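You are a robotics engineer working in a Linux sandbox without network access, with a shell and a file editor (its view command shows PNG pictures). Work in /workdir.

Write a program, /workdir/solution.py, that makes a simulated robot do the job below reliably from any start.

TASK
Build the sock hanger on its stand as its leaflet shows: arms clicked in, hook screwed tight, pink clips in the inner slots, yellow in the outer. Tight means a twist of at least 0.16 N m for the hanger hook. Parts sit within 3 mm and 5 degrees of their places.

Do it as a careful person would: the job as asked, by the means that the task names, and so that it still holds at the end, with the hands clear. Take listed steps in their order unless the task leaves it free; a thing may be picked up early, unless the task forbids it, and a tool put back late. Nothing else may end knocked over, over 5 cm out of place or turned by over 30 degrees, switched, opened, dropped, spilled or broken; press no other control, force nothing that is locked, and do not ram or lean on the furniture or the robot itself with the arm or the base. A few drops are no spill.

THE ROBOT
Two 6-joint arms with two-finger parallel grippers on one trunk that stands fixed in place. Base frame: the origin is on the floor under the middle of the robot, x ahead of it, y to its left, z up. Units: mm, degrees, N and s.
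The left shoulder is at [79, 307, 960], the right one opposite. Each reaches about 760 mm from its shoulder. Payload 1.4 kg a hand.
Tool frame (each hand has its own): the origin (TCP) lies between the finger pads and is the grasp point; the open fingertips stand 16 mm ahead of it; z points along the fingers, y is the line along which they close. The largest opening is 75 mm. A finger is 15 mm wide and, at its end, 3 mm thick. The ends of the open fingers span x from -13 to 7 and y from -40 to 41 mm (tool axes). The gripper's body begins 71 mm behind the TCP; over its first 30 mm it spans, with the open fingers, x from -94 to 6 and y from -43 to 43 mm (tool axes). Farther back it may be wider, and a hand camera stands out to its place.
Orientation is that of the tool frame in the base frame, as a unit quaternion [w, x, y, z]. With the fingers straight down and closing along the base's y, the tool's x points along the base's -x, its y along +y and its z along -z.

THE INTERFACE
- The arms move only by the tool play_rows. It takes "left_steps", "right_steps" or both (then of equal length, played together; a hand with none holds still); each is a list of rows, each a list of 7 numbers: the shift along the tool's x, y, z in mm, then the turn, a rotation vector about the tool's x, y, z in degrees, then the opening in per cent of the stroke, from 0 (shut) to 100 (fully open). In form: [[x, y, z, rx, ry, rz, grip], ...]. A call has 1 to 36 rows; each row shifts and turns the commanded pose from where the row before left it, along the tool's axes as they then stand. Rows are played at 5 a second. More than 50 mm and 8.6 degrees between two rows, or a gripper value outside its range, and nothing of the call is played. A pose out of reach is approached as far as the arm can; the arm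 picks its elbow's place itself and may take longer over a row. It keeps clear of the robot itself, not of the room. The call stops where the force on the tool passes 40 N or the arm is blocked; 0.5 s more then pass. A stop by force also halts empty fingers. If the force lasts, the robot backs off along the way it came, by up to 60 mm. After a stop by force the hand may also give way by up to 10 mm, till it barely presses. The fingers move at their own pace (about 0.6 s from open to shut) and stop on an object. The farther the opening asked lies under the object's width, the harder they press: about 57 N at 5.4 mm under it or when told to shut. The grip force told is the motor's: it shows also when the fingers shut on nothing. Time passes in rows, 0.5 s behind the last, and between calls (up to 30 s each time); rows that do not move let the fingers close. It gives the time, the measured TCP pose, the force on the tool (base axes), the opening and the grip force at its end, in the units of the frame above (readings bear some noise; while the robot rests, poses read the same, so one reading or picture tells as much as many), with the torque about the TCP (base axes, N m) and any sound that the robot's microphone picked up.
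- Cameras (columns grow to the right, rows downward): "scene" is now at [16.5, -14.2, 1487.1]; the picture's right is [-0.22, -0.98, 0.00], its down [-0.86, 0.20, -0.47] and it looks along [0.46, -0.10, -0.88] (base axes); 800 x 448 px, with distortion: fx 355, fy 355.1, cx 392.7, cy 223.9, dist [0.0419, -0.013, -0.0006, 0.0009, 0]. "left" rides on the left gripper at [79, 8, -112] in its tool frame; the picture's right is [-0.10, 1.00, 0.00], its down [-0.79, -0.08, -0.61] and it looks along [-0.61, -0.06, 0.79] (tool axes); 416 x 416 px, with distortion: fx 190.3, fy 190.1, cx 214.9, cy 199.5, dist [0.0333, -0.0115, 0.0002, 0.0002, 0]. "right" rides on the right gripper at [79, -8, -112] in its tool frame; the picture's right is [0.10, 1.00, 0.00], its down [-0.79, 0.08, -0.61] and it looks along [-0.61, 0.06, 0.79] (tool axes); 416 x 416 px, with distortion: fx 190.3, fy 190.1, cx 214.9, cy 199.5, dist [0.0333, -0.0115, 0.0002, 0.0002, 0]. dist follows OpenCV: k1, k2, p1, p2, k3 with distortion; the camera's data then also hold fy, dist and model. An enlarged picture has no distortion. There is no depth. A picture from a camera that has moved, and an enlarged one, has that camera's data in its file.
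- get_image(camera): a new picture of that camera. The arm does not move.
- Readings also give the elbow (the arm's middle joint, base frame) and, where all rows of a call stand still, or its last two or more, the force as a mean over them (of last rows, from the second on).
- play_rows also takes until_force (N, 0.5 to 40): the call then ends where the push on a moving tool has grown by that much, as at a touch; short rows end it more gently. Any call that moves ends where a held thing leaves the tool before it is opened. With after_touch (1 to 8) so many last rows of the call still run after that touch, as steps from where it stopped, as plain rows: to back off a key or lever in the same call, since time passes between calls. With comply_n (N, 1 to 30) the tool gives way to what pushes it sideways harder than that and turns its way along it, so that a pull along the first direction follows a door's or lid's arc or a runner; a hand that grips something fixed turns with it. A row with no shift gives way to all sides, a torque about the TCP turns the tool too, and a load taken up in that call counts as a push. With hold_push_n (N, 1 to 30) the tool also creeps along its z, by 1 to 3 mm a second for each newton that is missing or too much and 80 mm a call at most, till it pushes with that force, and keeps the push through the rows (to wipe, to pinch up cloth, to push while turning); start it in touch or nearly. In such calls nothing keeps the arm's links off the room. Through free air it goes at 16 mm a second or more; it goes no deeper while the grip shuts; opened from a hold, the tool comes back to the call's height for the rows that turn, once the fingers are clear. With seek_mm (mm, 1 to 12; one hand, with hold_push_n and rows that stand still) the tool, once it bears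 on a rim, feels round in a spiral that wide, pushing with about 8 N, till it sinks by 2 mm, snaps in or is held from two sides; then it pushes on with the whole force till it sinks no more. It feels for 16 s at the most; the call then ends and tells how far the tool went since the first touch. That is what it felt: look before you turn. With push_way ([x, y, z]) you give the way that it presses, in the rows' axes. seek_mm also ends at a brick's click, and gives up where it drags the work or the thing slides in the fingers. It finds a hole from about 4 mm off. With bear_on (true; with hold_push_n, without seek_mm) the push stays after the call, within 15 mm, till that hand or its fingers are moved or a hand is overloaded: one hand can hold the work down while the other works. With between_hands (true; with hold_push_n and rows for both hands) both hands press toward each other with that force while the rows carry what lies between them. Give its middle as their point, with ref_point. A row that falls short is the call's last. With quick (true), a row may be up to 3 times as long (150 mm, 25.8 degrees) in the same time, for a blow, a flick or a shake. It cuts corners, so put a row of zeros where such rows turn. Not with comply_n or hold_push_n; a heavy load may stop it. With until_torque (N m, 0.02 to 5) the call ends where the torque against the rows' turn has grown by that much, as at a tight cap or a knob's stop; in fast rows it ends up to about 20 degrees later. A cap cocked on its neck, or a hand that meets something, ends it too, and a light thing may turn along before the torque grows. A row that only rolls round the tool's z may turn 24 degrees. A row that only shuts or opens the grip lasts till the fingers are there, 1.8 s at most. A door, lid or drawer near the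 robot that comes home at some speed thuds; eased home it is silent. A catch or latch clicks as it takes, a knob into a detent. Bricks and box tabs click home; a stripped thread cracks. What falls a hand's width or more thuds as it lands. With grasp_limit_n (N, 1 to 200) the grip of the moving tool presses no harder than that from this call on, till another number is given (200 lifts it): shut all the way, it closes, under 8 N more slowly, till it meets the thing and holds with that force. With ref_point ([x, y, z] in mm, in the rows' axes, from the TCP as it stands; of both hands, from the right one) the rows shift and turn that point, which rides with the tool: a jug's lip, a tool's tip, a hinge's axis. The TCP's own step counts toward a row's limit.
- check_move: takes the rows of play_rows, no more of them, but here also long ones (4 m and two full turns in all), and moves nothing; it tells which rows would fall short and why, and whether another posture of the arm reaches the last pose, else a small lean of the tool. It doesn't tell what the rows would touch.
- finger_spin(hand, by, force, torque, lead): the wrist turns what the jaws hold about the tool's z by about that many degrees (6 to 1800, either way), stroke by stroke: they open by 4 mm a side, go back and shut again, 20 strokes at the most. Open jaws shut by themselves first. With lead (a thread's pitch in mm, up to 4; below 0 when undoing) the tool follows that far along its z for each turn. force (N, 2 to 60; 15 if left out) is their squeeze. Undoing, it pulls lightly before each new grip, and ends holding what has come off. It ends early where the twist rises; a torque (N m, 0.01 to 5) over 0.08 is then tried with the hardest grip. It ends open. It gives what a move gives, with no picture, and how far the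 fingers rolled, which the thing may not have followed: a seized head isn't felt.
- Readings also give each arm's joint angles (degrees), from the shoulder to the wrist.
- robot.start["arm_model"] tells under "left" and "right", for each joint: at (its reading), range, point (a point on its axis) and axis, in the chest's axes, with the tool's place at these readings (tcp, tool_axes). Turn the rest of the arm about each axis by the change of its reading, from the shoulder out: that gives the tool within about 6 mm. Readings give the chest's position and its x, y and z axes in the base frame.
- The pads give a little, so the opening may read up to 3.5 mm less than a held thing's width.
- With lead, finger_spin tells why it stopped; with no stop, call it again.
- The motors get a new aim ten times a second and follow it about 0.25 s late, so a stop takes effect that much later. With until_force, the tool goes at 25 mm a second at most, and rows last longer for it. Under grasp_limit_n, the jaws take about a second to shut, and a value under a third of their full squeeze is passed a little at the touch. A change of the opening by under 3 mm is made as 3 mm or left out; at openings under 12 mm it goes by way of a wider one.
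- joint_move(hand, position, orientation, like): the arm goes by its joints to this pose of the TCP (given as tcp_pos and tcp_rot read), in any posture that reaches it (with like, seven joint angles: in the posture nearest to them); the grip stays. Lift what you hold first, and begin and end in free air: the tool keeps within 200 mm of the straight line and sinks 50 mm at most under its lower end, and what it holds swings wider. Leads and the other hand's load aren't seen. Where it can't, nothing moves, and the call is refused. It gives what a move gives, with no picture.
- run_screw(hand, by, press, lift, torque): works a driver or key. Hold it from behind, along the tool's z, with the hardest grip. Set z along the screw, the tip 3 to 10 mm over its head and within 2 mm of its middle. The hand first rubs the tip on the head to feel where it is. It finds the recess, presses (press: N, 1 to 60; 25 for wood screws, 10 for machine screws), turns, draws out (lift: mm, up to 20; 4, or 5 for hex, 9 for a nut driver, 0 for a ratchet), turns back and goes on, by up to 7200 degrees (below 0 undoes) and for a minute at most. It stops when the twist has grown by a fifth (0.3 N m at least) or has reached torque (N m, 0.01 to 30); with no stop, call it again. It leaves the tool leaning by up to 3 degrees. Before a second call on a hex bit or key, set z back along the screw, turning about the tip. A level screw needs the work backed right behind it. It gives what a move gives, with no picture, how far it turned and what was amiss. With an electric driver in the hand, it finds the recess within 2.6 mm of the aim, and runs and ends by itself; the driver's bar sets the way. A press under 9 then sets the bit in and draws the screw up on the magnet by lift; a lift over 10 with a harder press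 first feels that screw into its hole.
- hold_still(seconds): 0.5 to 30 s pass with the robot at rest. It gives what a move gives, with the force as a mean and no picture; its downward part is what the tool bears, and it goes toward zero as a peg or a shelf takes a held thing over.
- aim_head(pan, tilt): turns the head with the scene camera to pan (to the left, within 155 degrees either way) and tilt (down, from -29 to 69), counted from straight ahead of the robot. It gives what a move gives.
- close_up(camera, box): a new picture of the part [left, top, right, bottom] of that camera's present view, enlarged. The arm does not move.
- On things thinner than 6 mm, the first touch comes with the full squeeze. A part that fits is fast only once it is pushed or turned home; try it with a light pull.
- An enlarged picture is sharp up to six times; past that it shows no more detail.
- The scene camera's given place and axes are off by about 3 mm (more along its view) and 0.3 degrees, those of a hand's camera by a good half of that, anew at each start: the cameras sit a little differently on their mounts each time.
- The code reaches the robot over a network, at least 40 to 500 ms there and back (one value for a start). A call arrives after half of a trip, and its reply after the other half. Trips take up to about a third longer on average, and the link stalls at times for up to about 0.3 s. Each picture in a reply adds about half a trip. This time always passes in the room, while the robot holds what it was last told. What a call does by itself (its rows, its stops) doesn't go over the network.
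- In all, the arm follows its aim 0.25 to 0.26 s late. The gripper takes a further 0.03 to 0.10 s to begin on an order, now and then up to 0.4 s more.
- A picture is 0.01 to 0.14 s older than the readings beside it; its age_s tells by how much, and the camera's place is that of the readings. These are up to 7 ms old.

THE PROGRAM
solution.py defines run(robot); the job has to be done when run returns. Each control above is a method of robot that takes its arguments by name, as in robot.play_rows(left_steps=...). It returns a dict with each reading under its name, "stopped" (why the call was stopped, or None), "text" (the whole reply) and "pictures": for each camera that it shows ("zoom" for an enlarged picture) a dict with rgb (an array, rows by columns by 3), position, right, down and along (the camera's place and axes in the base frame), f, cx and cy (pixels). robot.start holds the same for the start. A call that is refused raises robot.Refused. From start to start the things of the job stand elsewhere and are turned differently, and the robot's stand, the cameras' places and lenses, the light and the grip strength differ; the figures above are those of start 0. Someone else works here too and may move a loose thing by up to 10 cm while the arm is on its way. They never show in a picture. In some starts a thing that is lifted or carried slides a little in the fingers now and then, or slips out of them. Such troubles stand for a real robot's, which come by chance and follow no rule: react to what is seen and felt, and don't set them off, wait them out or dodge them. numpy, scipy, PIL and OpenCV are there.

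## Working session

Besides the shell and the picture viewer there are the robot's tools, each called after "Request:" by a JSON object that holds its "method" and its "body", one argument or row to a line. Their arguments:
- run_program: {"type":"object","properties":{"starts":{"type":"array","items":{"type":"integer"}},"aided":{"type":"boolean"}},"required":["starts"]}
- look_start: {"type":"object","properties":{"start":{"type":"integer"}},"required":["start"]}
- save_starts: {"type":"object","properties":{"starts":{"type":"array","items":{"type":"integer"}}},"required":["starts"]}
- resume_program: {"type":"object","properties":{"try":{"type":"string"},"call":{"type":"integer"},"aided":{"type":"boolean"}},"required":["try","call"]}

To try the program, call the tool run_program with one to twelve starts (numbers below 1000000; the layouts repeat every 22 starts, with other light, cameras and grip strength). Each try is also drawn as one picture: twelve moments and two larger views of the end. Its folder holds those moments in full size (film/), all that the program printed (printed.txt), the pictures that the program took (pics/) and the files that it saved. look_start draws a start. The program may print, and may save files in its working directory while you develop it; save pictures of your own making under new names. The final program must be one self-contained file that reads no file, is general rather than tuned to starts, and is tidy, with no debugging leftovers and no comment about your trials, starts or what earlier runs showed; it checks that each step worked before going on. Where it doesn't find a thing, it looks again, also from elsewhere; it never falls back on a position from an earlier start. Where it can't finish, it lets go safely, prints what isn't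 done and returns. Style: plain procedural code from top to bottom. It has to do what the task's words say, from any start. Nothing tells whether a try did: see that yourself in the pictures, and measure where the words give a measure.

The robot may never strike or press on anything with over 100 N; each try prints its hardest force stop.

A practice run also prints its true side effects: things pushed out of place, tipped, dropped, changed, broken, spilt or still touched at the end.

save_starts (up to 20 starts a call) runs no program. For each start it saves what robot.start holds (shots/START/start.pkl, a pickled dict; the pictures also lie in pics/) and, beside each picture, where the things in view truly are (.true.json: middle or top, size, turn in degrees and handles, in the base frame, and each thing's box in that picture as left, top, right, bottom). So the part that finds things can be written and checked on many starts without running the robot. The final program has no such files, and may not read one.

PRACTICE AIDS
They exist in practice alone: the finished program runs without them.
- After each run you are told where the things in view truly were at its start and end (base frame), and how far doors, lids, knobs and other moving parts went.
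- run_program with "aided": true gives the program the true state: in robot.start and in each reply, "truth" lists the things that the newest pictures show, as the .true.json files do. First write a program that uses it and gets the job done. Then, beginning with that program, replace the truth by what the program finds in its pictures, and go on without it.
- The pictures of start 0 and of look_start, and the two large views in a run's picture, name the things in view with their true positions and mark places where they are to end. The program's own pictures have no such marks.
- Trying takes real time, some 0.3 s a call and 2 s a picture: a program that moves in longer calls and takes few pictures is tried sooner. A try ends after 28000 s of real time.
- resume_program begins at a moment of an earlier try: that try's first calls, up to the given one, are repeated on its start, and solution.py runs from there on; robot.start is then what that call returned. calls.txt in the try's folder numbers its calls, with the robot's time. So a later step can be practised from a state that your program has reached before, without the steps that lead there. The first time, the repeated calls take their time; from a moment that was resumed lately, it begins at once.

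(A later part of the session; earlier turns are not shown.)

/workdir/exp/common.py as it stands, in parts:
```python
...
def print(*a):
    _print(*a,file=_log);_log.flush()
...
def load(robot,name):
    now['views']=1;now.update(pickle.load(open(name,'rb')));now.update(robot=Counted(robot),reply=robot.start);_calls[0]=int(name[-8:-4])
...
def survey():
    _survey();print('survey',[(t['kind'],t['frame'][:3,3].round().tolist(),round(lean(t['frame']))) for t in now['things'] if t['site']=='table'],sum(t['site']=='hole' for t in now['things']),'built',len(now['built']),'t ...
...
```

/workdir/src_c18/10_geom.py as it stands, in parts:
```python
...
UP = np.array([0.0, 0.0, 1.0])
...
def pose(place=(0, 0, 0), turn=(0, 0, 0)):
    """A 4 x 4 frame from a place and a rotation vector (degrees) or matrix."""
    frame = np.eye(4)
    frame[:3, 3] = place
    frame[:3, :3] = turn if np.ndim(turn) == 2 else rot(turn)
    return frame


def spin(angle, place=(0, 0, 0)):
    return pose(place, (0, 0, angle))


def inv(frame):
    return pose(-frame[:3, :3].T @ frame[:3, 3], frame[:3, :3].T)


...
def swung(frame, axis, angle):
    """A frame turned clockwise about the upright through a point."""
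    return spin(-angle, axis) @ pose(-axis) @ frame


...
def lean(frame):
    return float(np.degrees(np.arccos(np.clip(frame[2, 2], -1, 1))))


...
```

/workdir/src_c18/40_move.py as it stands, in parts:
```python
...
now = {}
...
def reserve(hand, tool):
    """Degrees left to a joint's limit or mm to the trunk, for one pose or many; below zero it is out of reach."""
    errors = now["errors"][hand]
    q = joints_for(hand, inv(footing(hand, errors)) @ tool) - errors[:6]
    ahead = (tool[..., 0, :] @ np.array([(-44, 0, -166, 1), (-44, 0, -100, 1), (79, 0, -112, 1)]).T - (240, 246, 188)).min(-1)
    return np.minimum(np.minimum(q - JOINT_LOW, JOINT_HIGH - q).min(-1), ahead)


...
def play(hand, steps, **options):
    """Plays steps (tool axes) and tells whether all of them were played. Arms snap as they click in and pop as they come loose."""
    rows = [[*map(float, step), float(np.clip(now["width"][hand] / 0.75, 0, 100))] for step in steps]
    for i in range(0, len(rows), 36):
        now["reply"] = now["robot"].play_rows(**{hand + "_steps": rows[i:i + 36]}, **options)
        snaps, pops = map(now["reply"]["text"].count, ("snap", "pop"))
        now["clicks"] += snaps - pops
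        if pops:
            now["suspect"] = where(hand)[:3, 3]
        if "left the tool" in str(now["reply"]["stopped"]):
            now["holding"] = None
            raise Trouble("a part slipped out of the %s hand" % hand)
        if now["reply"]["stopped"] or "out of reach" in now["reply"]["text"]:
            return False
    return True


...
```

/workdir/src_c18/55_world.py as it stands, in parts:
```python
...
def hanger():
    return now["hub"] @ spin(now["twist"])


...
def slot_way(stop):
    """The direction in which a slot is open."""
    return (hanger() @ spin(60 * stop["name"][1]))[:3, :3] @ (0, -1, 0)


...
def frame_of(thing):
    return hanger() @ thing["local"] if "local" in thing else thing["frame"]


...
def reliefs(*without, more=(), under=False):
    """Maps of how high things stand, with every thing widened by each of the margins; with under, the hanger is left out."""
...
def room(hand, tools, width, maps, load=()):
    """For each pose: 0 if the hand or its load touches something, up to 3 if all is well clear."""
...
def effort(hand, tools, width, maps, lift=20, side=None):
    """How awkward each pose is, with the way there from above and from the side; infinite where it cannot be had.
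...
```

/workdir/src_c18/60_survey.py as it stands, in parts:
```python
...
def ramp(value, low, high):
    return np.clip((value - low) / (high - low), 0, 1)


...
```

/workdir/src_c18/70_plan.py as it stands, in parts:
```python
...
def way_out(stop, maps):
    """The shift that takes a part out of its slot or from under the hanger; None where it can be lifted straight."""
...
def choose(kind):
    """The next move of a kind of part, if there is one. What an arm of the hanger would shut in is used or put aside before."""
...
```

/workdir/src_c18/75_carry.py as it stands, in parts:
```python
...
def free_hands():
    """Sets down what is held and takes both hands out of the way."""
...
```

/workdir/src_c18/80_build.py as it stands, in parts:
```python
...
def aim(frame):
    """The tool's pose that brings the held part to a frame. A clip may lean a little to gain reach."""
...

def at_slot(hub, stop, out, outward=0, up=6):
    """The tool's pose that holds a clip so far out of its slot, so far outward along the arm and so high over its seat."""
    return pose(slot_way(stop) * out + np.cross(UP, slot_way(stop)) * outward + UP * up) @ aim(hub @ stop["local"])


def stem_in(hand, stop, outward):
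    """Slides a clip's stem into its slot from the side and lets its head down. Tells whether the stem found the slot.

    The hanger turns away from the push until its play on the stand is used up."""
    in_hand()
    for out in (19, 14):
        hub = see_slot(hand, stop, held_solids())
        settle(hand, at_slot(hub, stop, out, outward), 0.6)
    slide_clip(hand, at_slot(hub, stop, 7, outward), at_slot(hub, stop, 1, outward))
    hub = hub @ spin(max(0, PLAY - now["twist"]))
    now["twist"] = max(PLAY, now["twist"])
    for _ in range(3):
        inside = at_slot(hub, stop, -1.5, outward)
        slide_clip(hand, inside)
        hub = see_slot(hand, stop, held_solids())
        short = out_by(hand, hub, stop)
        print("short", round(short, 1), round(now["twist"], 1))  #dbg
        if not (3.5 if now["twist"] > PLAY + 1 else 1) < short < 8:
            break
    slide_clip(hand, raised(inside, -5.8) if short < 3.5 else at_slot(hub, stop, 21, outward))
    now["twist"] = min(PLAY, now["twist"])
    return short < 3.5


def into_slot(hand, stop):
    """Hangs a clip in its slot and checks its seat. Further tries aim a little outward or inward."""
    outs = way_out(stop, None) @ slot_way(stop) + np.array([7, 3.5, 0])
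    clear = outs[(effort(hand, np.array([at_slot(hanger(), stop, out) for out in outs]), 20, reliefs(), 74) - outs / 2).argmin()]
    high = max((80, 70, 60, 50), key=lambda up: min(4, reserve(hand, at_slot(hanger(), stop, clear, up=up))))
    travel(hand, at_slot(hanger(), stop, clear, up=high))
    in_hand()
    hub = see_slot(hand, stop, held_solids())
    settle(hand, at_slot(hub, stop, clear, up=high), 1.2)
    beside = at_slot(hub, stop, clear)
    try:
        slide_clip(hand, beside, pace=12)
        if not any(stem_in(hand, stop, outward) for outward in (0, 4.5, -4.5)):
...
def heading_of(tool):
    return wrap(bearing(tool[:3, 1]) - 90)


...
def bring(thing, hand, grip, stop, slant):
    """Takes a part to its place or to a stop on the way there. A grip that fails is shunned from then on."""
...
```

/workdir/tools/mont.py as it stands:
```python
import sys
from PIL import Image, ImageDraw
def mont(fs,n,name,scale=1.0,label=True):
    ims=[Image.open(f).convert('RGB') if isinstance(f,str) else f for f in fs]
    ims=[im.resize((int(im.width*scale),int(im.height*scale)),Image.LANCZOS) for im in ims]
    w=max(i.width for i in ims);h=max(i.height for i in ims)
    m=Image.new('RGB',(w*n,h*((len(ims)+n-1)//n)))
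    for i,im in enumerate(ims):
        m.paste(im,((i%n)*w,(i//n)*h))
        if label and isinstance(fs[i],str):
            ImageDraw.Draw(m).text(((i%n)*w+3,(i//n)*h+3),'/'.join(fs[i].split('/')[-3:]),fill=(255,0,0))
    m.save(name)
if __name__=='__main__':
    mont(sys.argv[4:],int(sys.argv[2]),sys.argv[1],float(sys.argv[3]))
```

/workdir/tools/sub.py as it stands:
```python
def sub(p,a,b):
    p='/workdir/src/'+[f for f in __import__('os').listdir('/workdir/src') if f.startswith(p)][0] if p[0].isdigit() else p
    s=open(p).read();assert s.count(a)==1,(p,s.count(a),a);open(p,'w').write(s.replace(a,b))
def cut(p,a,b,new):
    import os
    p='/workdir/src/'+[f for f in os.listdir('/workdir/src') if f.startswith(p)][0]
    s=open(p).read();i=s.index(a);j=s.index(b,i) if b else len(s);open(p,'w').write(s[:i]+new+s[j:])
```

View /workdir/runs/059_start134/film.png

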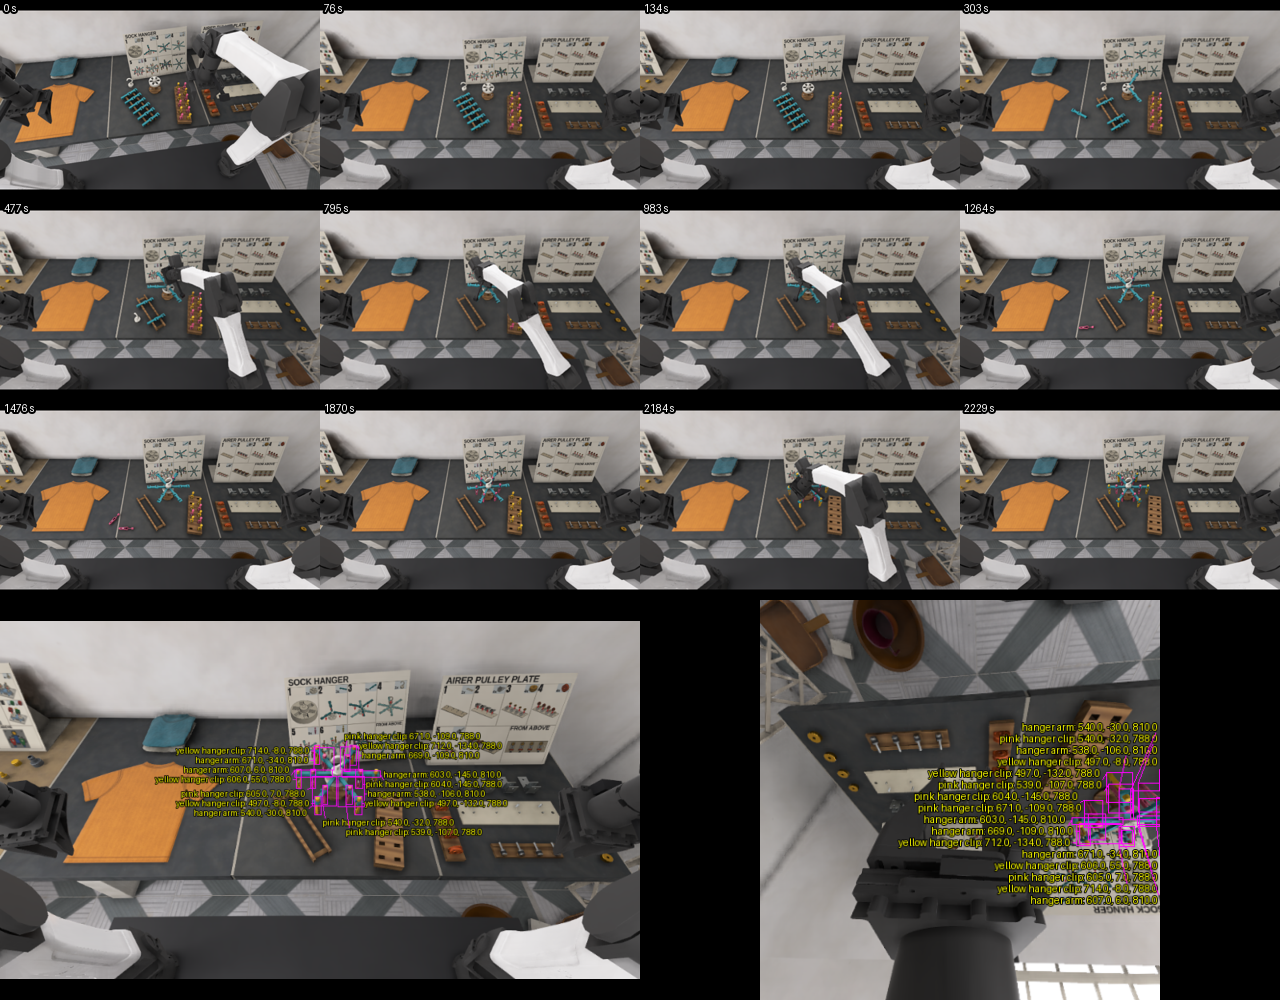

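```bash
cd /workdir; sed -n '440,720p' runs/059_start134/log.txt | grep -v "check (\|placed (\|leaflet\|lying\|^block" | cut -c1-200
```

```text
   fit 198 see_slot r 0.77 359 [ 1.49  0.73  0.02  0.12  0.15 -2.39]
   settle 4 [-1.19 -0.36 -0.29  0.15 -0.   -0.16] 31
   fit 199 see_slot r 0.78 349 [ 0.22  2.78 -0.39  0.05  0.01 -1.45]
   fit 200 see_slot r 0.77 416 [ 0.83  2.52 -0.92 -0.24 -0.08 -0.35]
short 1.0 7.0
   fit 201 see_slot r 0.77 373 [-0.07  4.68  0.58 -0.01 -0.32 -1.35]
   fit 202 into_slot r 0.86 309 [-0.24 -0.16  0.96  1.47 -0.6  -0.1 ]
seat [-0.24 -0.16  0.96  1.47 -0.6  -0.1 ] -0.2 0.86 309 7.4
--- call 707 real 1087
1156.7 pink hole [ 557. -274.  801.] right -> slot ('pink', 3) via  7 25 [14.8, 1.2, 0.0, 0.0, 0.1]
   way 7 [862, 894, 895, 895, 855] 1.0
   fit 203 find r 0.81 232 [12.8  -0.79 -1.76  1.74 11.87 -0.19]
   fit 204 find r 0.77 202 [13.9   1.45 -0.09 -1.65 11.84  0.18]
   fit 205 in_hand r 0.8 294 [ 0.54  0.1  -0.3  -0.47 -0.63  0.  ]
   held pink 0.8 294 [ 0.54  0.1  -0.3  -0.47 -0.63  0.  ]
   way 67 [860, 940, 940] 8.0
   fit 206 in_hand r 0.77 296 [ 0.07 -0.71 -0.64  0.76  0.04 -0.01]
   held pink 0.77 296 [ 0.07 -0.71 -0.64  0.76  0.04 -0.01]
   fit 207 see_slot r 0.92 430 [-1.15 -0.74  0.42  0.67  0.4  -2.35]
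   fit 208 in_hand r 0.77 297 [-0.02 -0.07 -0.07  0.18  0.02 -0.  ]
   held pink 0.77 297 [-0.02 -0.07 -0.07  0.18  0.02 -0.  ]
   fit 209 see_slot r 0.88 410 [-1.34 -0.86 -0.26  0.5   0.3   0.15]
   fit 210 see_slot r 0.89 346 [-1.61 -0.92  0.95  0.54  0.51  0.7 ]
   settle 5 [-0.6  -0.41 -0.96 -0.06 -0.25 -0.01] 50
   fit 211 see_slot r 0.85 358 [-1.07  1.64  0.44  0.21  0.63  0.35]
short 0.7 7.0
   fit 212 see_slot r 0.88 412 [-1.04  0.94  1.21  0.57  0.62 -0.34]
   fit 213 into_slot r 0.81 212 [-0.15 -0.59  0.8   1.56 -0.18 -0.51]
seat [-0.15 -0.59  0.8   1.56 -0.18 -0.51] -0.4 0.81 212 5.9
--- call 739 real 1139
1201.1 pink slot [ 546. -119.  818.] left -> slot ('pink', 0)   -69 75 [9.4, 0.2, 0.0, 0.0, 0.0]
   way 7 [866, 912, 919, 920, 915, 926, 1010] 1.0
   way 8 [1010, 925, 919, 917, 917, 919, 902, 905] 1.0
   arrival 5.3
   fit 214 find l 0.8 272 [ 1.19 -2.66 -0.38  0.35 -0.27 -0.  ]
   fit 215 find l 0.74 315 [-0.    0.53 -0.21  0.97 -0.39  0.02]
   fit 216 see_slot l 0.85 339 [-3.06  2.56  0.16  0.55 -0.08  5.04]
out 2.8 5.5
   fit 217 see_slot l 0.84 347 [-3.79  1.82  0.05  0.32 -0.23  0.58]
out -2.4 7.1
   fit 218 in_hand l 0.52 339 [ 0.7   2.13  0.29  0.87 -0.07  0.02]
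   held pink 0.77 330 [ 0.54  2.33  0.24 -0.38  0.3  16.02]
Setback: the part sits so in the fingers that the hand cannot bring it to its place
   way 118 [908, 937, 942, 912, 869, 847, 809, 796, 787, 782] 8.0
   way 19 [774, 854, 915, 918, 919, 919, 917, 914, 994] 3.0
survey [('pink', [365.0, 152.0, 727.0], 91)] 10 built 8 twist 4.8
--- call 772 real 1202
1263.4 pink hole [ 521. -224.  799.] right -> slot ('pink', 3) via  5 25 [23.8, 1.2, 0.0, 0.0, 0.0]
   way 10 [1009, 933, 918, 920, 917, 893] 1.0
   fit 219 find r 0.78 230 [12.24 -1.42  1.81 -0.4  12.15  0.05]
   fit 220 find r 0.74 195 [13.01 -0.6  -1.29 -1.36 12.08  0.18]
   fit 221 in_hand r 0.74 293 [-0.28  1.06 -0.46  1.61 -1.11 -0.01]
   held pink 0.74 293 [-0.28  1.06 -0.46  1.61 -1.11 -0.01]
   way 73 [859, 880, 961, 960] 8.0
   fit 222 in_hand r 0.77 293 [-0.04  0.38 -0.43 -0.72 -0.   -0.01]
   held pink 0.77 293 [-0.04  0.38 -0.43 -0.72 -0.   -0.01]
   fit 223 see_slot r 0.91 434 [-1.3   0.43  1.29  0.59  0.54  0.35]
   fit 224 in_hand r 0.8 294 [ 0.02 -0.2   0.15  0.    0.04 -0.01]
   held pink 0.8 294 [ 0.02 -0.2   0.15  0.    0.04 -0.01]
   fit 225 see_slot r 0.88 406 [-1.35 -0.9  -0.31  0.59  0.48  0.31]
   fit 226 see_slot r 0.9 354 [-1.59  0.12  0.3   0.5   0.54  0.48]
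   fit 227 see_slot r 0.87 358 [-0.91  1.99  0.21  0.38  0.64  0.42]
short 0.5 7.2
   fit 228 see_slot r 0.9 421 [-0.8   1.23  1.21  0.62  0.59 -0.45]
   fit 229 into_slot r 0.81 212 [ 0.15  0.6   0.8  -1.54  0.23 -1.09]
seat [ 0.15  0.6   0.8  -1.54  0.23 -1.09] -0.4 0.81 212 6.0
--- call 806 real 1263
1324.2 pink slot [ 546. -119.  818.] left -> slot ('pink', 0)   -69 75 [15.3, 0.2, 0.0, 0.0, 0.0]
   way 7 [864, 910, 918, 919, 913, 924, 1010] 1.0
   way 8 [1010, 925, 920, 918, 918, 900, 903, 905] 1.0
   fit 230 find l 0.8 261 [-0.87  2.5  -0.32 -0.09  0.31 -0.02]
   fit 231 find l 0.78 314 [-0.59 -0.29 -0.08 -1.23  0.3   0.  ]
   settle 5 [ 0.75  1.23  0.63  0.16  0.08 -0.04] 51
   fit 232 see_slot l 0.86 320 [-3.21  2.61  0.36  0.46 -0.11  3.46]
out 5.0 4.3
   fit 233 see_slot l 0.88 338 [-3.85  1.59 -0.15  0.26 -0.33  0.39]
out -2.0 5.5
   fit 234 in_hand l 0.57 341 [-0.41 -1.57 -0.7  -0.81 -0.21  0.01]
   held pink 0.74 338 [-0.42 -1.77 -0.75 -0.53 -0.49  6.03]
   way 1225 [910, 936, 951, 987, 1022, 1017, 1016, 1001, 949, 936] 1004.0
   play#828 travel  l t 1373.8 [668.85 -42.39 902.37]  F [-5.1  1.9  6. ] op 11.4  ['left hand out of reach, approached as far as the arm can: row 17 (row 17: the arm is stretched; short by 20.0 mm an
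Setback: the left hand stopped on its way: None
   way 116 [903, 941, 925, 934, 888, 842, 808, 805, 782] 1004.0
   arrival 5.1
   way 18 [779, 859, 915, 930, 938, 938, 930, 939, 1010] 2.0
survey [('pink', [365.0, 152.0, 727.0], 91), ('pink', [446.0, 248.0, 727.0], 91)] 9 built 8 twist 2.1
--- call 845 real 1332
1399.8 pink table [365. 152. 727.] left -> slot ('pink', 0)   -73 85 [20.7, 1.3, 0.0, 0.0, 0.0]
   way 22 [1010, 932, 918, 922, 922, 918, 911, 832] 3.0
   fit 235 find l 0.83 369 [ 2.77  1.05  0.23 -0.5  -1.47 -0.15]
   fit 236 find l 0.82 369 [-0.06 -0.33  0.95 -0.35 -0.12  0.11]
   fit 237 in_hand l 0.62 346 [ 0.32  1.1  -0.37  1.34  0.02  0.04]
   held pink 0.86 342 [ 0.26  0.89 -0.25  0.64  0.3   6.05]
   way 1177 [782, 802, 800, 831, 845, 890, 942, 956, 946, 937, 888] 1004.0
   play#856 travel  l t 1449.4 [677.92 -42.06 894.05]  F [-4.4  1.7  2.3] op 11.4  ['left hand out of reach, approached as far as the arm can: row 25 (row 25: the arm is stretched; short by 11.0 mm an
Setback: the left hand stopped on its way: None
   way 172 [894, 950, 961, 992, 961, 902, 878, 860, 826, 797, 773] 23.0
   way 17 [781, 861, 902, 904, 905, 904, 902, 941] 2.0
survey [('pink', [357.0, 153.0, 727.0], 91), ('pink', [446.0, 248.0, 727.0], 91)] 9 built 8 twist 2.1
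--- call 872 real 1417
1476.4 pink table [357. 153. 727.] left -> slot ('pink', 0)   -73 85 [26.7, 1.3, 0.0, 0.0, 0.0]
   way 22 [1011, 931, 916, 920, 921, 918, 911, 831] 3.0
   fit 238 find l 0.82 369 [ 2.17  1.41  0.95 -0.84 -1.41 -0.1 ]
   fit 239 find l 0.81 368 [ 0.15 -0.12  0.89 -0.34  0.06  0.15]
Setback: the fingers did not get the pink part
   way 19 [772, 852, 914, 920, 922, 921, 916, 952] 3.0
survey [('pink', [352.0, 154.0, 727.0], 91), ('pink', [446.0, 249.0, 727.0], 91)] 9 built 8 twist 2.1
--- call 893 real 1471
1521.9 pink table [446. 249. 727.] left -> slot ('pink', 0)   -73 85 [26.7, 1.3, 0.0, 0.0, 0.0]
   way 22 [1007, 932, 923, 930, 930, 923, 909, 872, 792] 3.0
   fit 240 find l 0.82 369 [ 1.97  1.7   1.79 -0.79 -1.35 -0.2 ]
   fit 241 find l 0.83 369 [-1.82 -0.64  0.81 -0.08 -0.3   0.02]
Setback: the fingers did not get the pink part
   way 19 [771, 851, 905, 920, 930, 931, 925, 911, 991] 3.0
survey [('pink', [352.0, 154.0, 727.0], 91), ('pink', [445.0, 247.0, 727.0], 91)] 9 built 8 twist 2.1
--- call 916 real 1526
1569.3 pink table [352. 154. 727.] left -> slot ('pink', 0)   -73 85 [32.7, 1.3, 0.0, 0.0, 0.0]
   way 22 [1008, 931, 916, 919, 920, 917, 911, 831] 3.0
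   fit 242 find l 0.84 369 [ 2.32  1.24  0.79 -1.   -1.64  0.  ]
   fit 243 find l 0.81 368 [-0.17 -0.22  0.12 -0.28  0.01  0.08]
   fit 244 in_hand l 0.87 345 [ 0.15  0.07 -0.29  0.18 -0.3   0.02]
   held pink 0.87 345 [ 0.15  0.07 -0.29  0.18 -0.3   0.02]
   way 175 [783, 804, 802, 833, 868, 890, 942, 956, 947, 962] 24.0
   fit 245 in_hand l 0.66 345 [-0.09 -0.1  -0.19 -0.8   0.13 -0.01]
   held pink 0.75 344 [-0.34 -0.89 -0.48 -2.34  0.68  1.97]
   fit 246 see_slot l 0.87 247 [ 0.31 -0.62  0.31  0.16  0.13  0.2 ]
   settle 5 [ 0.66 -0.81  0.85  0.01  0.21  0.27] -9
   fit 247 in_hand l 0.8 282 [-0.13 -0.67  0.12 -0.    0.14 -0.02]
   held pink 0.8 282 [-0.13 -0.67  0.12 -0.    0.14 -0.02]
   fit 248 see_slot l 0.73 377 [ 0.07 -1.58  0.48 -0.39 -0.07 -0.  ]
   fit 249 see_slot l 0.74 376 [ 1.53 -0.17  0.46 -0.33 -0.14  0.99]
   fit 250 see_slot l 0.85 344 [ 0.29 -3.44  2.47 -0.03 -0.4  -0.13]
short -4.2 3.5
   fit 251 see_slot l 0.88 346 [ 0.88 -2.03  1.46  0.61 -0.41  1.14]
   fit 252 into_slot l 0.81 293 [ 0.58  2.87  0.15 -0.42  0.26 -0.31]
seat [ 0.58  2.87  0.15 -0.42  0.26 -0.31] -2.9 0.81 293 3.1
--- call 954 real 1594
1644.9 pink hole [ 434. -211.  797.] left -> slot ('pink', 1)   -17 50 [1.3, 0.0, 0.0, 0.0]
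   way 13 [856, 929, 946, 941, 918, 917, 900, 889] 1.0
   fit 253 find l 0.74 313 [13.63 -0.   -0.21 -1.6  12.39  0.12]
   fit 254 find l 0.71 316 [11.17  0.84 -0.61  0.92 11.57 -0.06]
   settle 4 [ 1.05  0.42  0.56 -0.03 -0.    0.09] 40
   fit 255 in_hand l 0.72 339 [ 0.24  0.74 -2.2  -0.81 -0.02  0.03]
   held pink 0.8 339 [ 0.44  1.22 -2.37 -1.01  0.05  2.02]
   way 120 [856, 936, 956, 956] 25.0
   fit 256 in_hand l 0.71 339 [ 0.2   0.46 -0.03 -0.3   0.25 -0.04]
   held pink 0.77 340 [ 0.67  1.47  0.05 -1.28  0.65 -2.04]
   fit 257 see_slot l 0.88 308 [-1.24  0.43 -0.5  -0.1   0.67  1.7 ]
   fit 258 in_hand l 0.85 230 [ 0.01  0.21 -0.04 -0.26  0.14 -0.01]
   held pink 0.85 230 [ 0.01  0.21 -0.04 -0.26  0.14 -0.01]
   fit 259 see_slot l 0.87 382 [-1.05 -1.69 -0.61 -0.61  0.08  0.25]
   fit 260 see_slot l 0.86 381 [-0.69 -1.86  0.01 -0.65  0.12  0.83]
   fit 261 see_slot l 0.88 333 [-2.04 -0.46  0.58 -0.43  0.16 -0.73]
short -0.5 4.9
   fit 262 see_slot l 0.83 335 [-0.89 -4.78 -0.3  -0.86  0.19  0.04]
   fit 263 into_slot l 0.77 337 [ 0.7  -0.03  0.29 -4.67  1.66  1.98]
seat [ 0.7  -0.03  0.29 -4.67  1.66  1.98] -0.0 0.77 337 2.1
--- call 993 real 1636
1697.6 pink hole [ 384. -247.  797.] right -> slot ('pink', 4)   7 35 [0.0, 0.0, 0.0]
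   way 7 [863, 903, 904, 904, 904, 903, 963] 1.0
   way 10 [1010, 930, 907, 905, 906, 910] 1.0
   fit 264 find r 0.76 207 [13.96 -0.19  3.15  1.63 11.99 -0.22]
   fit 265 find r 0.76 173 [12.39  0.32 -1.94 -0.81 12.14  0.07]
   fit 266 in_hand r 0.75 305 [-0.49 -1.02  0.59 -1.14 -0.05 -0.02]
   held pink 0.75 305 [-0.49 -1.02  0.59 -1.14 -0.05 -0.02]
   way 102 [859, 907, 937, 940, 936, 924] 8.0
   fit 267 in_hand r 0.76 306 [ 0.14 -0.55 -0.   -0.87 -0.09 -0.02]
   held pink 0.76 306 [ 0.14 -0.55 -0.   -0.87 -0.09 -0.02]
   fit 268 see_slot r 0.91 338 [-1.2   0.89 -1.04  0.69 -0.18  4.2 ]
   fit 269 in_hand r 0.81 305 [-0.01  0.1  -0.01 -0.08 -0.01 -0.  ]
   held pink 0.81 305 [-0.01  0.1  -0.01 -0.08 -0.01 -0.  ]
   fit 270 see_slot r 0.89 301 [ 1.88  4.1  -1.21  0.38  0.37  0.95]
   fit 271 see_slot r 0.69 353 [ 0.56 -0.4   0.74 -0.06  0.3  -2.29]
   settle 5 [-1.6   0.03  0.09  0.13 -0.26 -0.13] 53
   fit 272 see_slot r 0.8 396 [ 0.74  0.9  -0.22 -0.07  0.05 -0.5 ]
short 1.3 7.2
   fit 273 see_slot r 0.83 398 [ 0.68 -0.04  0.96  0.13  0.03 -1.  ]
   fit 274 into_slot r 0.9 287 [-0.6   0.41  0.82 -1.05 -0.37 -2.24]
seat [-0.6   0.41  0.82 -1.05 -0.37 -2.24] -0.4 0.9 287 4.9
--- call 1028 real 1679
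1750.5 pink hole [ 471. -261.  798.] right -> slot ('pink', 2)   65 35 [0.0, 0.0]
   way 6 [862, 897, 901, 900, 894] 1.0
   fit 275 find r 0.81 173 [13.56 -0.36  1.16 -1.73 12.18  0.18]
   fit 276 find r 0.79 143 [13.45  0.09 -1.16  0.9  11.61 -0.07]
   fit 277 in_hand r 0.73 304 [-0.72  0.3   0.47  0.17  1.05 -0.02]
   held pink 0.73 304 [-0.72  0.3   0.47  0.17  1.05 -0.02]
   way 126 [860, 922, 948, 952, 950, 944] 24.0
```

```bash
cd /workdir; f=$(grep -l "heard: pop" runs/059*/log.txt); echo $f; n=$(grep -n "heard: pop" $f | cut -d: -f1); sed -n "$((n-22)),$((n+30))p" $f | cut -c1-200
```

```text
runs/059_start136/log.txt
   fit 18 see_hub l 0.81 508 [-0.93 -1.2  -0.08 -0.22 -0.02 -0.15]
down l t 259.4 [506.29  12.65 829.44] [-0.24 -0.34  0.95  0.03  0.09  0.01] F [ 5.5 -1.7  6.3] op 10.7  
   play#134 into_pocket 10 l t 261.9 [506.01  12.34 827.88]  F [ 4.1  1.1 11. ] op 10.7  
peg 0 [23.24  0.55 -0.55]
   play#135 into_pocket 26 l t 264.5 [504.86  12.12 823.14]  F [-6.   9.5 26.6] op 10.7  ['heard: snap']
--- call 139 real 239
271.7 arm table [420. 318. 737.] left -> pocket ('arm', 0)  3 -150 10 [9.0, 1.0, 2.8]
   way 15 [865, 911, 911, 912, 914, 916, 917, 916, 914, 872, 792] 2.0
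   fit 19 find l 0.93 210 [-3.57 -1.13  0.35 -1.07 -0.83  0.3 ]
   fit 20 find l 0.97 193 [-0.21 -0.59 -0.65 -0.18 -0.19  0.15]
   fit 21 in_hand l 0.92 145 [ 0.51  0.05 -0.15 -0.06 -0.19  0.01]
   held arm 0.92 145 [ 0.51  0.05 -0.15 -0.06 -0.19  0.01]
   way 143 [797, 796, 815, 813, 811, 832, 831, 831, 853, 892, 893, 894, 894, 859] 7.0
   fit 22 in_hand l 0.83 144 [0.   0.29 0.23 0.3  0.64 0.11]
   held arm 0.83 144 [0.   0.29 0.23 0.3  0.64 0.11]
   fit 23 see_hub l 0.82 347 [-1.53 -0.94 -0.15 -0.68 -0.21  0.61]
   settle 4 [-1.22 -2.4   4.25  0.45 -0.15  0.01] 9
   fit 24 see_hub l 0.82 278 [-1.99 -0.85 -0.65 -0.09 -0.25 -0.16]
down l t 322.5 [525.54  -7.61 830.29] [ 0.29  1.24  1.13  0.52 -0.36  0.05] F [ 4.5 -4.8  4.6] op 10.7  
   play#162 into_pocket 10 l t 325.1 [526.74  -7.06 827.31]  F [ 1.7 -5.2 12.7] op 11.1  
peg 0 [26.82  1.05 -1.81]
   play#163 into_pocket 26 l t 327.6 [526.4   -6.88 822.05]  F [-8.4  1.1 25.8] op 11.1  ['heard: snap']
   play#166 release  l t 332.8 [530.14 -10.78 828.78]  F [-6.   4.4  3. ] op 20.0  ['heard: pop']
poke ('arm', 0) left (25, 285, 30) 3
   way 8 [860, 911, 911, 910, 909, 909, 910, 915] 1.0
   fit 25 see_hub l 0.66 819 [ 1.03 -0.03 -0.15 -0.06  0.27  0.67]
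   play#173 press_with_fingertips 10 l t 350.4 [528.14  -5.85 833.33]  F [ 1.3 -1.  12.7] op 0.0  
   play#174 press_with_fingertips 26 l t 353.0 [527.09  -6.91 829.6 ]  F [-7.3  5.4 26.8] op 0.0  
   play#175 press_with_fingertips 30 l t 355.6 [526.23  -6.76 825.41]  F [-7.4  5.9 29.3] op 0.0  
poke ('arm', 0) left (25, 285, 30) 3
   way 1 [861] 1.0
   fit 26 see_hub l 0.67 833 [-0.73 -1.42 -0.29 -0.21  0.04 -1.89]
   settle 5 [ 1.48 -0.45  0.22  0.16  0.   -0.01] 37
   play#186 press_with_fingertips 10 l t 372.6 [524.72  -7.53 833.73]  F [-3.1  2.6 11.1] op 0.0  
   play#187 press_with_fingertips 26 l t 375.2 [524.16  -8.   829.98]  F [-6.5  5.1 27.2] op 0.0  
   play#188 press_with_fingertips 30 l t 377.8 [523.11  -7.64 824.51]  F [-8.1  7.5 28.9] op 0.0  
poke ('arm', 1) left (25, 225, 20) 3
   way 5 [862, 854] 1.0
   fit 27 see_hub l 0.62 710 [-0.58 -0.91  0.13  0.17 -0.   -1.77]
   fit 28 see_hub l 0.64 738 [-0.57 -0.82  0.17  0.25  0.14 -1.97]
   play#197 press_with_fingertips 10 l t 392.5 [508.4    2.46 834.9 ]  F [ 3.8 -1.7 13. ] op 0.0  
   play#198 press_with_fingertips 26 l t 395.1 [507.26   1.91 830.29]  F [-3.3  2.3 26.1] op 0.0  ['heard: snap']
--- call 201 real 321
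400.0 arm table [373. 328. 736.] right -> pocket ('arm', 4)   87 50 [1.0, 1.8]
   way 7 [865, 914, 927, 934, 932, 923, 905, 985] 1.0
   way 18 [1010, 928, 919, 929, 933, 932, 926, 916, 888, 808] 2.0
   arrival 5.0
   fit 29 find r 0.75 263 [ 0.3  -0.78  0.92 -0.6   0.36  0.32]
   fit 30 find r 0.76 259 [-0.73  0.9  -0.26  0.14  0.27 -0.2 ]
   fit 31 in_hand r 0.75 171 [-1.15 -0.16  1.22  0.17 -0.01 -0.15]
   held arm 0.75 171 [-1.15 -0.16  1.22  0.17 -0.01 -0.15]
   way 80 [794, 809, 848, 890, 893] 23.0
   fit 32 in_hand r 0.76 168 [-0.02 -0.1  -0.08 -0.18 -0.03  0.16]
```

```bash
cd /workdir; cat > /tmp/an.py <<'E'
exec(open('/workdir/tools/dev.py').read())
now.update(pickle.load(open(sys.argv[1],'rb')))
now['log']=[]
import builtins
thing,hand,grip,stop,slant=choose('pink')
print(hand,stop['name'],round(heading_of(stop['frame']@grip)),round(180-lean(stop['frame']@grip)))
now['things']=[t for t in now['things'] if t is not thing]
maps=reliefs();hub=hanger()
clear=way_out(stop,None)@slot_way(stop)
print('clear',clear)
for err in range(-18,19,3):
    tool=stop['frame']@spin(err)@grip
    row=[]
    for out,up in ((0,0),(0,6),(14,6),(clear,6),(clear,50),(clear,80)):
        t=pose(slot_way(stop)*out+UP*up)@tool
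        row.append('%4d/%d/%d'%(reserve(hand,t),room(hand,t[None],20,maps[[0,0,0,0]])[0]>0,room(hand,t[None],20,maps)[0]))
    print(err,round(heading_of(tool)),*row)
E
python3 /tmp/an.py runs/059_start134/at0739.pkl; python3 /tmp/an.py runs/059_start134/at0916.pkl; grep -h "slot ('pink', 0)" runs/05[369]*/log.txt | grep -v via | awk '{print}' | cut -c1-110 | sort -k9 | grep -v "\[0\.\|\[1\.\|\[2\."
```

```text
left ('pink', 0) -69 75
clear 21.30000000000001
-18 -87  -45/1/2  -45/1/2  -56/1/2  -62/1/2  -65/1/3  -69/1/3
-15 -84  -31/1/2  -32/1/2  -43/1/2  -50/1/2  -52/1/3  -56/1/3
-12 -81  -20/1/2  -20/1/2  -32/1/2  -38/1/2  -40/1/3  -44/1/3
-9 -78    0/1/2    0/1/2  -21/1/2  -28/1/2  -30/1/3  -33/1/3
-6 -75   11/1/2   11/1/2   -3/1/2  -18/1/2  -20/1/3  -23/1/3
-3 -72   18/1/2   18/1/2    8/1/2    0/1/2   -1/1/2  -14/1/3
0 -69   24/1/2   24/1/2   15/1/1   10/1/1    9/1/1    5/1/3
3 -66   28/1/2   28/1/2   21/1/1   16/1/0   15/1/0   13/1/3
6 -63   32/1/2   32/1/2   25/1/0   21/0/0   21/0/0   18/1/3
9 -60   35/1/1   36/1/1   29/0/0   25/0/0   25/0/0   23/1/3
12 -57   38/1/1   38/1/1   32/0/0   29/0/0   28/0/0   27/1/3
15 -54   41/1/2   41/1/2   35/0/0   32/0/0   31/0/0   30/1/3
18 -51   43/1/2   43/1/2   37/0/0   34/0/0   34/0/0   32/1/3
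left ('pink', 0) -73 85
clear 21.300000000000015
-18 -91  -45/1/1  -44/1/2  -55/1/2  -61/1/2  -60/1/3  -61/1/3
-15 -88  -34/1/1  -33/1/2  -44/1/2  -50/1/2  -48/1/3  -49/1/3
-12 -85  -23/1/1  -22/1/2  -34/1/2  -40/1/2  -38/1/3  -38/1/3
-9 -82   -9/1/1   -6/1/2  -24/1/2  -30/1/2  -27/1/3  -28/1/3
-6 -79    7/1/1    7/1/2  -15/1/2  -21/1/2  -18/1/3  -18/1/3
-3 -76   15/1/1   15/1/2    4/1/2   -4/1/2    0/1/2    0/1/2
0 -73   21/1/1   21/1/1   13/1/1    7/1/1   10/1/1   10/1/1
3 -70   26/0/0   26/0/0   19/0/0   15/1/0   17/1/0   17/1/0
6 -67   30/0/0   31/0/0   24/0/0   20/0/0   22/0/0   22/1/0
9 -64   34/0/0   34/0/0   28/0/0   25/0/0   27/0/0   27/0/0
12 -61   37/0/0   38/0/0   32/0/0   29/0/0   31/0/0   31/0/0
15 -58   40/0/0   41/0/0   35/0/0   32/0/0   34/0/0   34/0/0
18 -55   42/0/0   43/0/0   38/0/0   35/0/0   37/0/0   37/0/0
1117.7 pink hole [ 423. -115.  796.] left -> slot ('pink', 0)   -13 35 [4.9, 0.0, 0.0, 0.0, 0.0, 0.1]
1332.1 pink slot [ 544. -113.  818.] left -> slot ('pink', 0)   -34 60 [9.1, 0.3, 0.0, 0.0, 0.0, 1.7]
1203.9 pink hole [ 356. -202.  798.] left -> slot ('pink', 0)   -51 50 [5.6, 0.1, 0.0, 0.0, 0.0, 0.1]
1080.2 pink hole [ 353. -206.  798.] left -> slot ('pink', 0)   -52 50 [7.1, 0.1, 0.0, 0.0, 0.0, 0.1]
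1225.5 pink hole [ 437. -234.  798.] left -> slot ('pink', 0)   -61 55 [8.8, 0.1, 0.0, 0.0, 0.0, 0.1]
937.1 pink hole [ 368. -223.  798.] left -> slot ('pink', 0)   -65 50 [4.7, 0.0, 0.0, 0.0, 0.0, 0.0]
1143.3 pink hole [ 369. -185.  798.] left -> slot ('pink', 0)   -67 45 [3.4, 0.0, 0.0, 0.0, 0.0, 0.0]
1310.9 pink slot [ 545. -116.  818.] left -> slot ('pink', 0)   -68 75 [10.6, 0.3, 0.0, 0.0, 0.0, 1.3]
1055.2 pink slot [ 544. -112.  818.] left -> slot ('pink', 0)   -69 75 [13.3, 0.3, 0.0, 0.0, 0.0, 5.3]
1324.2 pink slot [ 546. -119.  818.] left -> slot ('pink', 0)   -69 75 [15.3, 0.2, 0.0, 0.0, 0.0]
1088.2 pink slot [ 537. -116.  818.] left -> slot ('pink', 0)   -69 75 [8.2, 0.2, 0.1, 0.0, 0.0, 1.7]
1201.1 pink slot [ 546. -119.  818.] left -> slot ('pink', 0)   -69 75 [9.4, 0.2, 0.0, 0.0, 0.0]
1088.6 pink slot [ 613. -143.  818.] left -> slot ('pink', 0)   -69 80 [12.4, 0.3, 0.0, 0.0, 0.0, 1.5]
1233.8 pink slot [ 537. -117.  818.] left -> slot ('pink', 0)   -69 80 [15.7, 0.2, 0.1, 0.0, 0.0, 3.6]
956.9 pink hole [ 426. -124.  801.] left -> slot ('pink', 0)   -7 35 [5.3, 0.0, 0.0, 0.0, 0.0, 0.1]
964.0 pink hole [ 422. -105.  801.] left -> slot ('pink', 0)   -72 55 [7.0, 0.1, 0.0, 0.0, 0.0, 0.2]
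1307.2 pink hole [ 456. -243.  802.] left -> slot ('pink', 0)   -74 75 [8.9, 0.4, 0.1, 0.0, 0.0, 1.3]
973.1 pink hole [ 438. -189.  802.] left -> slot ('pink', 0)   -75 50 [4.9, 0.0, 0.0, 0.0, 0.0, 0.1]
1391.0 pink slot [ 494. -121.  818.] left -> slot ('pink', 0)   -76 70 [3.0, 0.1, 0.0, 0.0, 0.0, 0.2]
1387.1 pink hole [ 409. -184.  800.] left -> slot ('pink', 0)   -76 80 [12.2, 0.2, 0.1, 0.0, 0.1, 0.5]
1468.9 pink hole [ 401. -178.  801.] left -> slot ('pink', 0)   -76 80 [14.0, 0.2, 0.1, 0.0, 0.0, 0.3]
1291.6 pink hole [ 443. -223.  800.] left -> slot ('pink', 0)   -81 75 [3.1, 0.3, 0.0, 0.0, 0.0, 0.2]
1144.2 pink hole [ 426. -267.  801.] left -> slot ('pink', 0)   -90 75 [3.3, 0.1, 0.0, 0.0, 0.0, 0.0]
948.0 pink hole [ 519. -292.  799.] right -> slot ('pink', 0)   15 35 [3.0, 0.1, 0.0, 0.0, 0.0, 0.0]
1085.0 pink hole [ 403. -355.  803.] right -> slot ('pink', 0)   15 35 [6.7, 0.1, 0.0, 0.0, 0.0, 0.1]
881.4 pink hole [ 380. -318.  803.] right -> slot ('pink', 0)   25 35 [3.0, 0.2, 0.0, 0.0, 0.0, 0.0]
871.7 pink hole [ 345. -300.  799.] right -> slot ('pink', 0)   25 40 [8.9, 0.4, 0.0, 0.0, 0.0, 0.2]
967.1 pink hole [ 346. -303.  801.] right -> slot ('pink', 0)   26 40 [8.9, 0.4, 0.0, 0.0, 0.0, 1.2]
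1088.6 pink slot [543. -66. 818.] left -> slot ('pink', 0)   -29 55 [4.8, 0.3, 0.1, 0.0, 0.1, 0.7]
1560.6 pink slot [488. -45. 818.] left -> slot ('pink', 0)   -46 55 [4.4, 0.1, 0.0, 0.0, 0.0, 3.7]
1393.2 pink table [360.  53. 727.] left -> slot ('pink', 0)   -69 85 [12.8, 0.3, 0.0, 0.0, 0.1, 2.3]
1562.3 pink table [416.  44. 726.] left -> slot ('pink', 0)   -69 85 [13.4, 0.3, 0.0, 0.0, 0.1, 2.3]
1445.8 pink table [354. -13. 727.] left -> slot ('pink', 0)   -69 85 [16.2, 0.3, 0.0, 0.0, 0.1, 2.3]
1192.9 pink slot [616. 124. 820.] left -> slot ('pink', 0)   -71 50 [3.0, 1.3, 1.3, 1.3, 1.3, 8.5]
996.5 pink hole [417. -97. 802.] left -> slot ('pink', 0)   -72 55 [6.7, 0.0, 0.0, 0.0, 0.0, 0.2]
1405.4 pink table [359.  94. 727.] left -> slot ('pink', 0)   -73 85 [12.2, 6.0, 0.1, 0.0, 0.0, 2.3]
1399.8 pink table [365. 152. 727.] left -> slot ('pink', 0)   -73 85 [20.7, 1.3, 0.0, 0.0, 0.0]
1476.4 pink table [357. 153. 727.] left -> slot ('pink', 0)   -73 85 [26.7, 1.3, 0.0, 0.0, 0.0]
1521.9 pink table [446. 249. 727.] left -> slot ('pink', 0)   -73 85 [26.7, 1.3, 0.0, 0.0, 0.0]
1569.3 pink table [352. 154. 727.] left -> slot ('pink', 0)   -73 85 [32.7, 1.3, 0.0, 0.0, 0.0]
```

```bash
cd /workdir; grep -n "def swung" -A4 src/10_geom.py; cat > /tmp/e2.py <<'E'
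import sys; sys.path.insert(0,'/workdir/tools')
from sub import *
sub('40','''    """Plays steps (tool axes) and tells whether all of them were played. Arms snap as they click in and pop as they come loose."""
''','''    """Plays steps (tool axes) and tells whether all were played. Arms snap as they click in and pop as they come loose."""
''')
cut('80','def at_slot','def stem_in','''def off_seat(tool, stop, out, swing, outward=0, up=6):
    """Takes the tool's pose for a seated clip so far out of the slot, so far outward along the arm and so high.

    Outside the slot, the clip may swing about its stem, for the sake of the hand's reach and room."""
    tool = swung(tool, (tool @ now["holding"]["held"])[:3, 3], swing * ramp(out, 1, 14))
    return pose(slot_way(stop) * out + np.cross(UP, slot_way(stop)) * outward + UP * up) @ tool


def at_slot(hub, stop, out, outward=0, up=6):
    return off_seat(aim(hub @ stop["local"]), stop, out, stop["swing"], outward, up)


def way_in(hand, stop):
    """How far beside its slot a clip is best lowered, and with what swing."""
    seated, least = aim(frame_of(stop)), way_out(stop, None) @ slot_way(stop)
    ways = np.array(list(itertools.product((least, least + 3.5, least + 7), range(-12, 13, 2))))
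    tools = np.array([off_seat(seated, stop, *way) for way in ways])
    cost = np.minimum(effort(hand, tools, 20, reliefs(), 74), 100 - reserve(hand, tools))
    print("   way in", ways[(cost - ways[:, 0] / 2 + 3 * abs(ways[:, 1])).argmin()] - (least, 0), cost[(cost - ways[:, 0] / 2 + 3 * abs(ways[:, 1])).argmin()].round(1))  #dbg
    return ways[(cost - ways[:, 0] / 2 + 3 * abs(ways[:, 1])).argmin()]


''')
cut('80','    outs = way_out(stop','    high = max(','''    clear, stop["swing"] = way_in(hand, stop)
''')
E
python3 /tmp/e2.py
cat > /tmp/an.py <<'E'
exec(open('/workdir/tools/dev.py').read())
now.update(pickle.load(open(sys.argv[1],'rb')))
now['log']=[]
thing,hand,grip,stop,slant=choose(sys.argv[2])
print(hand,stop['name'],round(heading_of(stop['frame']@grip)),round(180-lean(stop['frame']@grip)))
now['things']=[t for t in now['things'] if t is not thing]
maps=reliefs();hub=hanger()
for err in np.arange(-12,15.1,1.5):
    now['holding']=dict(hand=hand,kind=thing['kind'],held=inv(spin(err)@grip))
    try:
        clear,stop['swing']=way_in(hand,stop)
    except Trouble as t:
        print(err,t);continue
    row=[]
    for out,up in ((0,0),(7,6),(14,6),(clear,6),(clear,50),(clear,80)):
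        t=at_slot(hub,stop,out,0,up)
        row.append('%4d/%d/%d'%(reserve(hand,t),room(hand,t[None],20,maps[[0,0,0,0]])[0]>0,room(hand,t[None],20,maps)[0]))
    print(err,round(heading_of(t)),*row)
E
python3 /tmp/an.py runs/059_start134/at0739.pkl pink | paste - -; python3 /tmp/an.py runs/059_start134/at0916.pkl pink | paste - -;
```

```text
71:def swung(frame, axis, angle):
72-    """A frame turned clockwise about the upright through a point."""
73-    return spin(-angle, axis) @ pose(-axis) @ frame
74-
75-
left ('pink', 0) -69 75	   way in [ 3.5 -8. ] 6.3
-12.0 -73    0/1/2    8/1/2   14/1/2    5/1/2    6/1/2    5/1/3	   way in [ 3.5 -6. ] 6.9
-10.5 -74    7/1/2   10/1/2   13/1/2    3/1/2    5/1/3    3/1/3	   way in [ 3.5 -8. ] 6.4
-9.0 -70    5/1/2   11/1/2   16/1/2    8/1/2    7/1/2    4/1/3	   way in [ 3.5 -8. ] 9.9
-7.5 -69    6/1/2   12/1/2   16/1/1    8/1/1    7/1/1    3/1/3	   way in [ 0. -6.] 9.2
-6.0 -69   11/1/2   13/1/2   15/1/1   10/1/1    9/1/1    5/1/3	   way in [ 0. -4.] 9.7
-4.5 -70   15/1/2   15/1/2   14/1/1    9/1/1    7/1/1    3/1/3	   way in [ 3.5 -4. ] 9.3
-3.0 -68   18/1/2   18/1/2   17/1/1    9/1/1    8/1/1    4/1/3	   way in [ 3.5 -2. ] 9.9
-1.5 -69   21/1/2   19/1/2   16/1/1    8/1/1    7/1/1    3/1/3	   way in [0. 0.] 9.2
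0.0 -69   24/1/2   20/1/2   15/1/1   10/1/1    9/1/1    5/1/3	   way in [3.5 0. ] 8.8
1.5 -68   26/1/2   23/1/2   18/1/1   11/1/1    9/1/1    6/1/3	   way in [3.5 2. ] 9.3
3.0 -68   28/1/2   23/1/2   17/1/1    9/1/1    8/1/1    4/1/3	   way in [3.5 4. ] 9.9
4.5 -69   30/1/2   24/1/2   16/1/1    8/1/1    7/1/1    3/1/3	   way in [7. 4.] 9.5
6.0 -67   32/1/2   27/1/2   19/1/1    9/1/1    8/1/1    4/1/3	   way in [3.5 6. ] 8.8
7.5 -68   34/1/2   27/1/2   18/1/1   11/1/1    9/1/1    6/1/3	   way in [3.5 8. ] 9.3
9.0 -68   35/1/1   28/1/1   17/1/1    9/1/1    8/1/1    4/1/3	   way in [ 3.5 10. ] 9.9
10.5 -69   37/1/1   29/1/1   16/1/1    8/1/1    7/1/1    3/1/3	   way in [ 7. 10.] 9.5
12.0 -67   38/1/1   31/1/1   19/1/1    9/1/1    8/1/1    4/1/3	   way in [ 3.5 12. ] 8.8
13.5 -68   40/1/1   31/1/1   18/1/1   11/1/1    9/1/1    6/1/3	   way in [3.5 0. ] 69.5
15.0 -54   41/1/2   38/1/1   35/0/0   30/0/0   30/0/0   28/1/3	
left ('pink', 0) -73 85	-12.0 the part sits so in the fingers that the hand cannot bring it to its place
-10.5 the part sits so in the fingers that the hand cannot bring it to its place	-9.0 the part sits so in the fingers that the hand cannot bring it to its place
   way in [ 0. -6.] 9.8	-7.5 -75    2/1/1    6/1/2   10/1/1    3/1/1    8/1/1    8/1/1
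   way in [ 3.5 -6. ] 9.5	-6.0 -73    7/1/1   10/1/2   13/1/1    4/1/1    7/1/1    7/1/1
   way in [ 0. -4.] 8.9	-4.5 -74   11/1/1   11/1/1   12/1/1    6/1/1    9/1/1    9/1/1
   way in [ 0. -2.] 9.5	-3.0 -74   15/1/1   13/1/1   10/1/1    4/1/1    8/1/1    7/1/1
   way in [ 3.5 -2. ] 9.0	-1.5 -73   18/1/1   16/1/1   14/1/0    5/1/1    9/1/1    9/1/1
   way in [3.5 0. ] 9.5	0.0 -73   21/1/1   17/1/1   13/1/1    4/1/1    7/1/1    7/1/1
   way in [7. 0.] 9.1	1.5 -72   24/1/0   20/1/0   16/1/0    5/1/1    9/1/1    8/1/1
3.0 the part sits so in the fingers that the hand cannot bring it to its place	4.5 the part sits so in the fingers that the hand cannot bring it to its place
6.0 the part sits so in the fingers that the hand cannot bring it to its place	7.5 the part sits so in the fingers that the hand cannot bring it to its place
9.0 the part sits so in the fingers that the hand cannot bring it to its place	10.5 the part sits so in the fingers that the hand cannot bring it to its place
12.0 the part sits so in the fingers that the hand cannot bring it to its place	13.5 the part sits so in the fingers that the hand cannot bring it to its place
15.0 the part sits so in the fingers that the hand cannot bring it to its place	
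```

```bash
cd /workdir; sed -i 's/range(-12, 13, 2))))$/range(-16, 17, 2))))/' src/80_build.py; grep -n "range(-16" src/80_build.py; cat > /tmp/resume.py <<'E'
def main(robot):
    load(robot,'/workdir/runs/059_start134/at0806.pkl')
    bring(*choose('pink'));free_hands();survey()
E
tools/build.sh exp/common.py /tmp/resume.py
```

```text
180:    ways = np.array(list(itertools.product((least, least + 3.5, least + 7), range(-16, 17, 2))))
356:                             for x in range(-160, 161, 20) for height in (35, 70)]))
2466 solution.py
```

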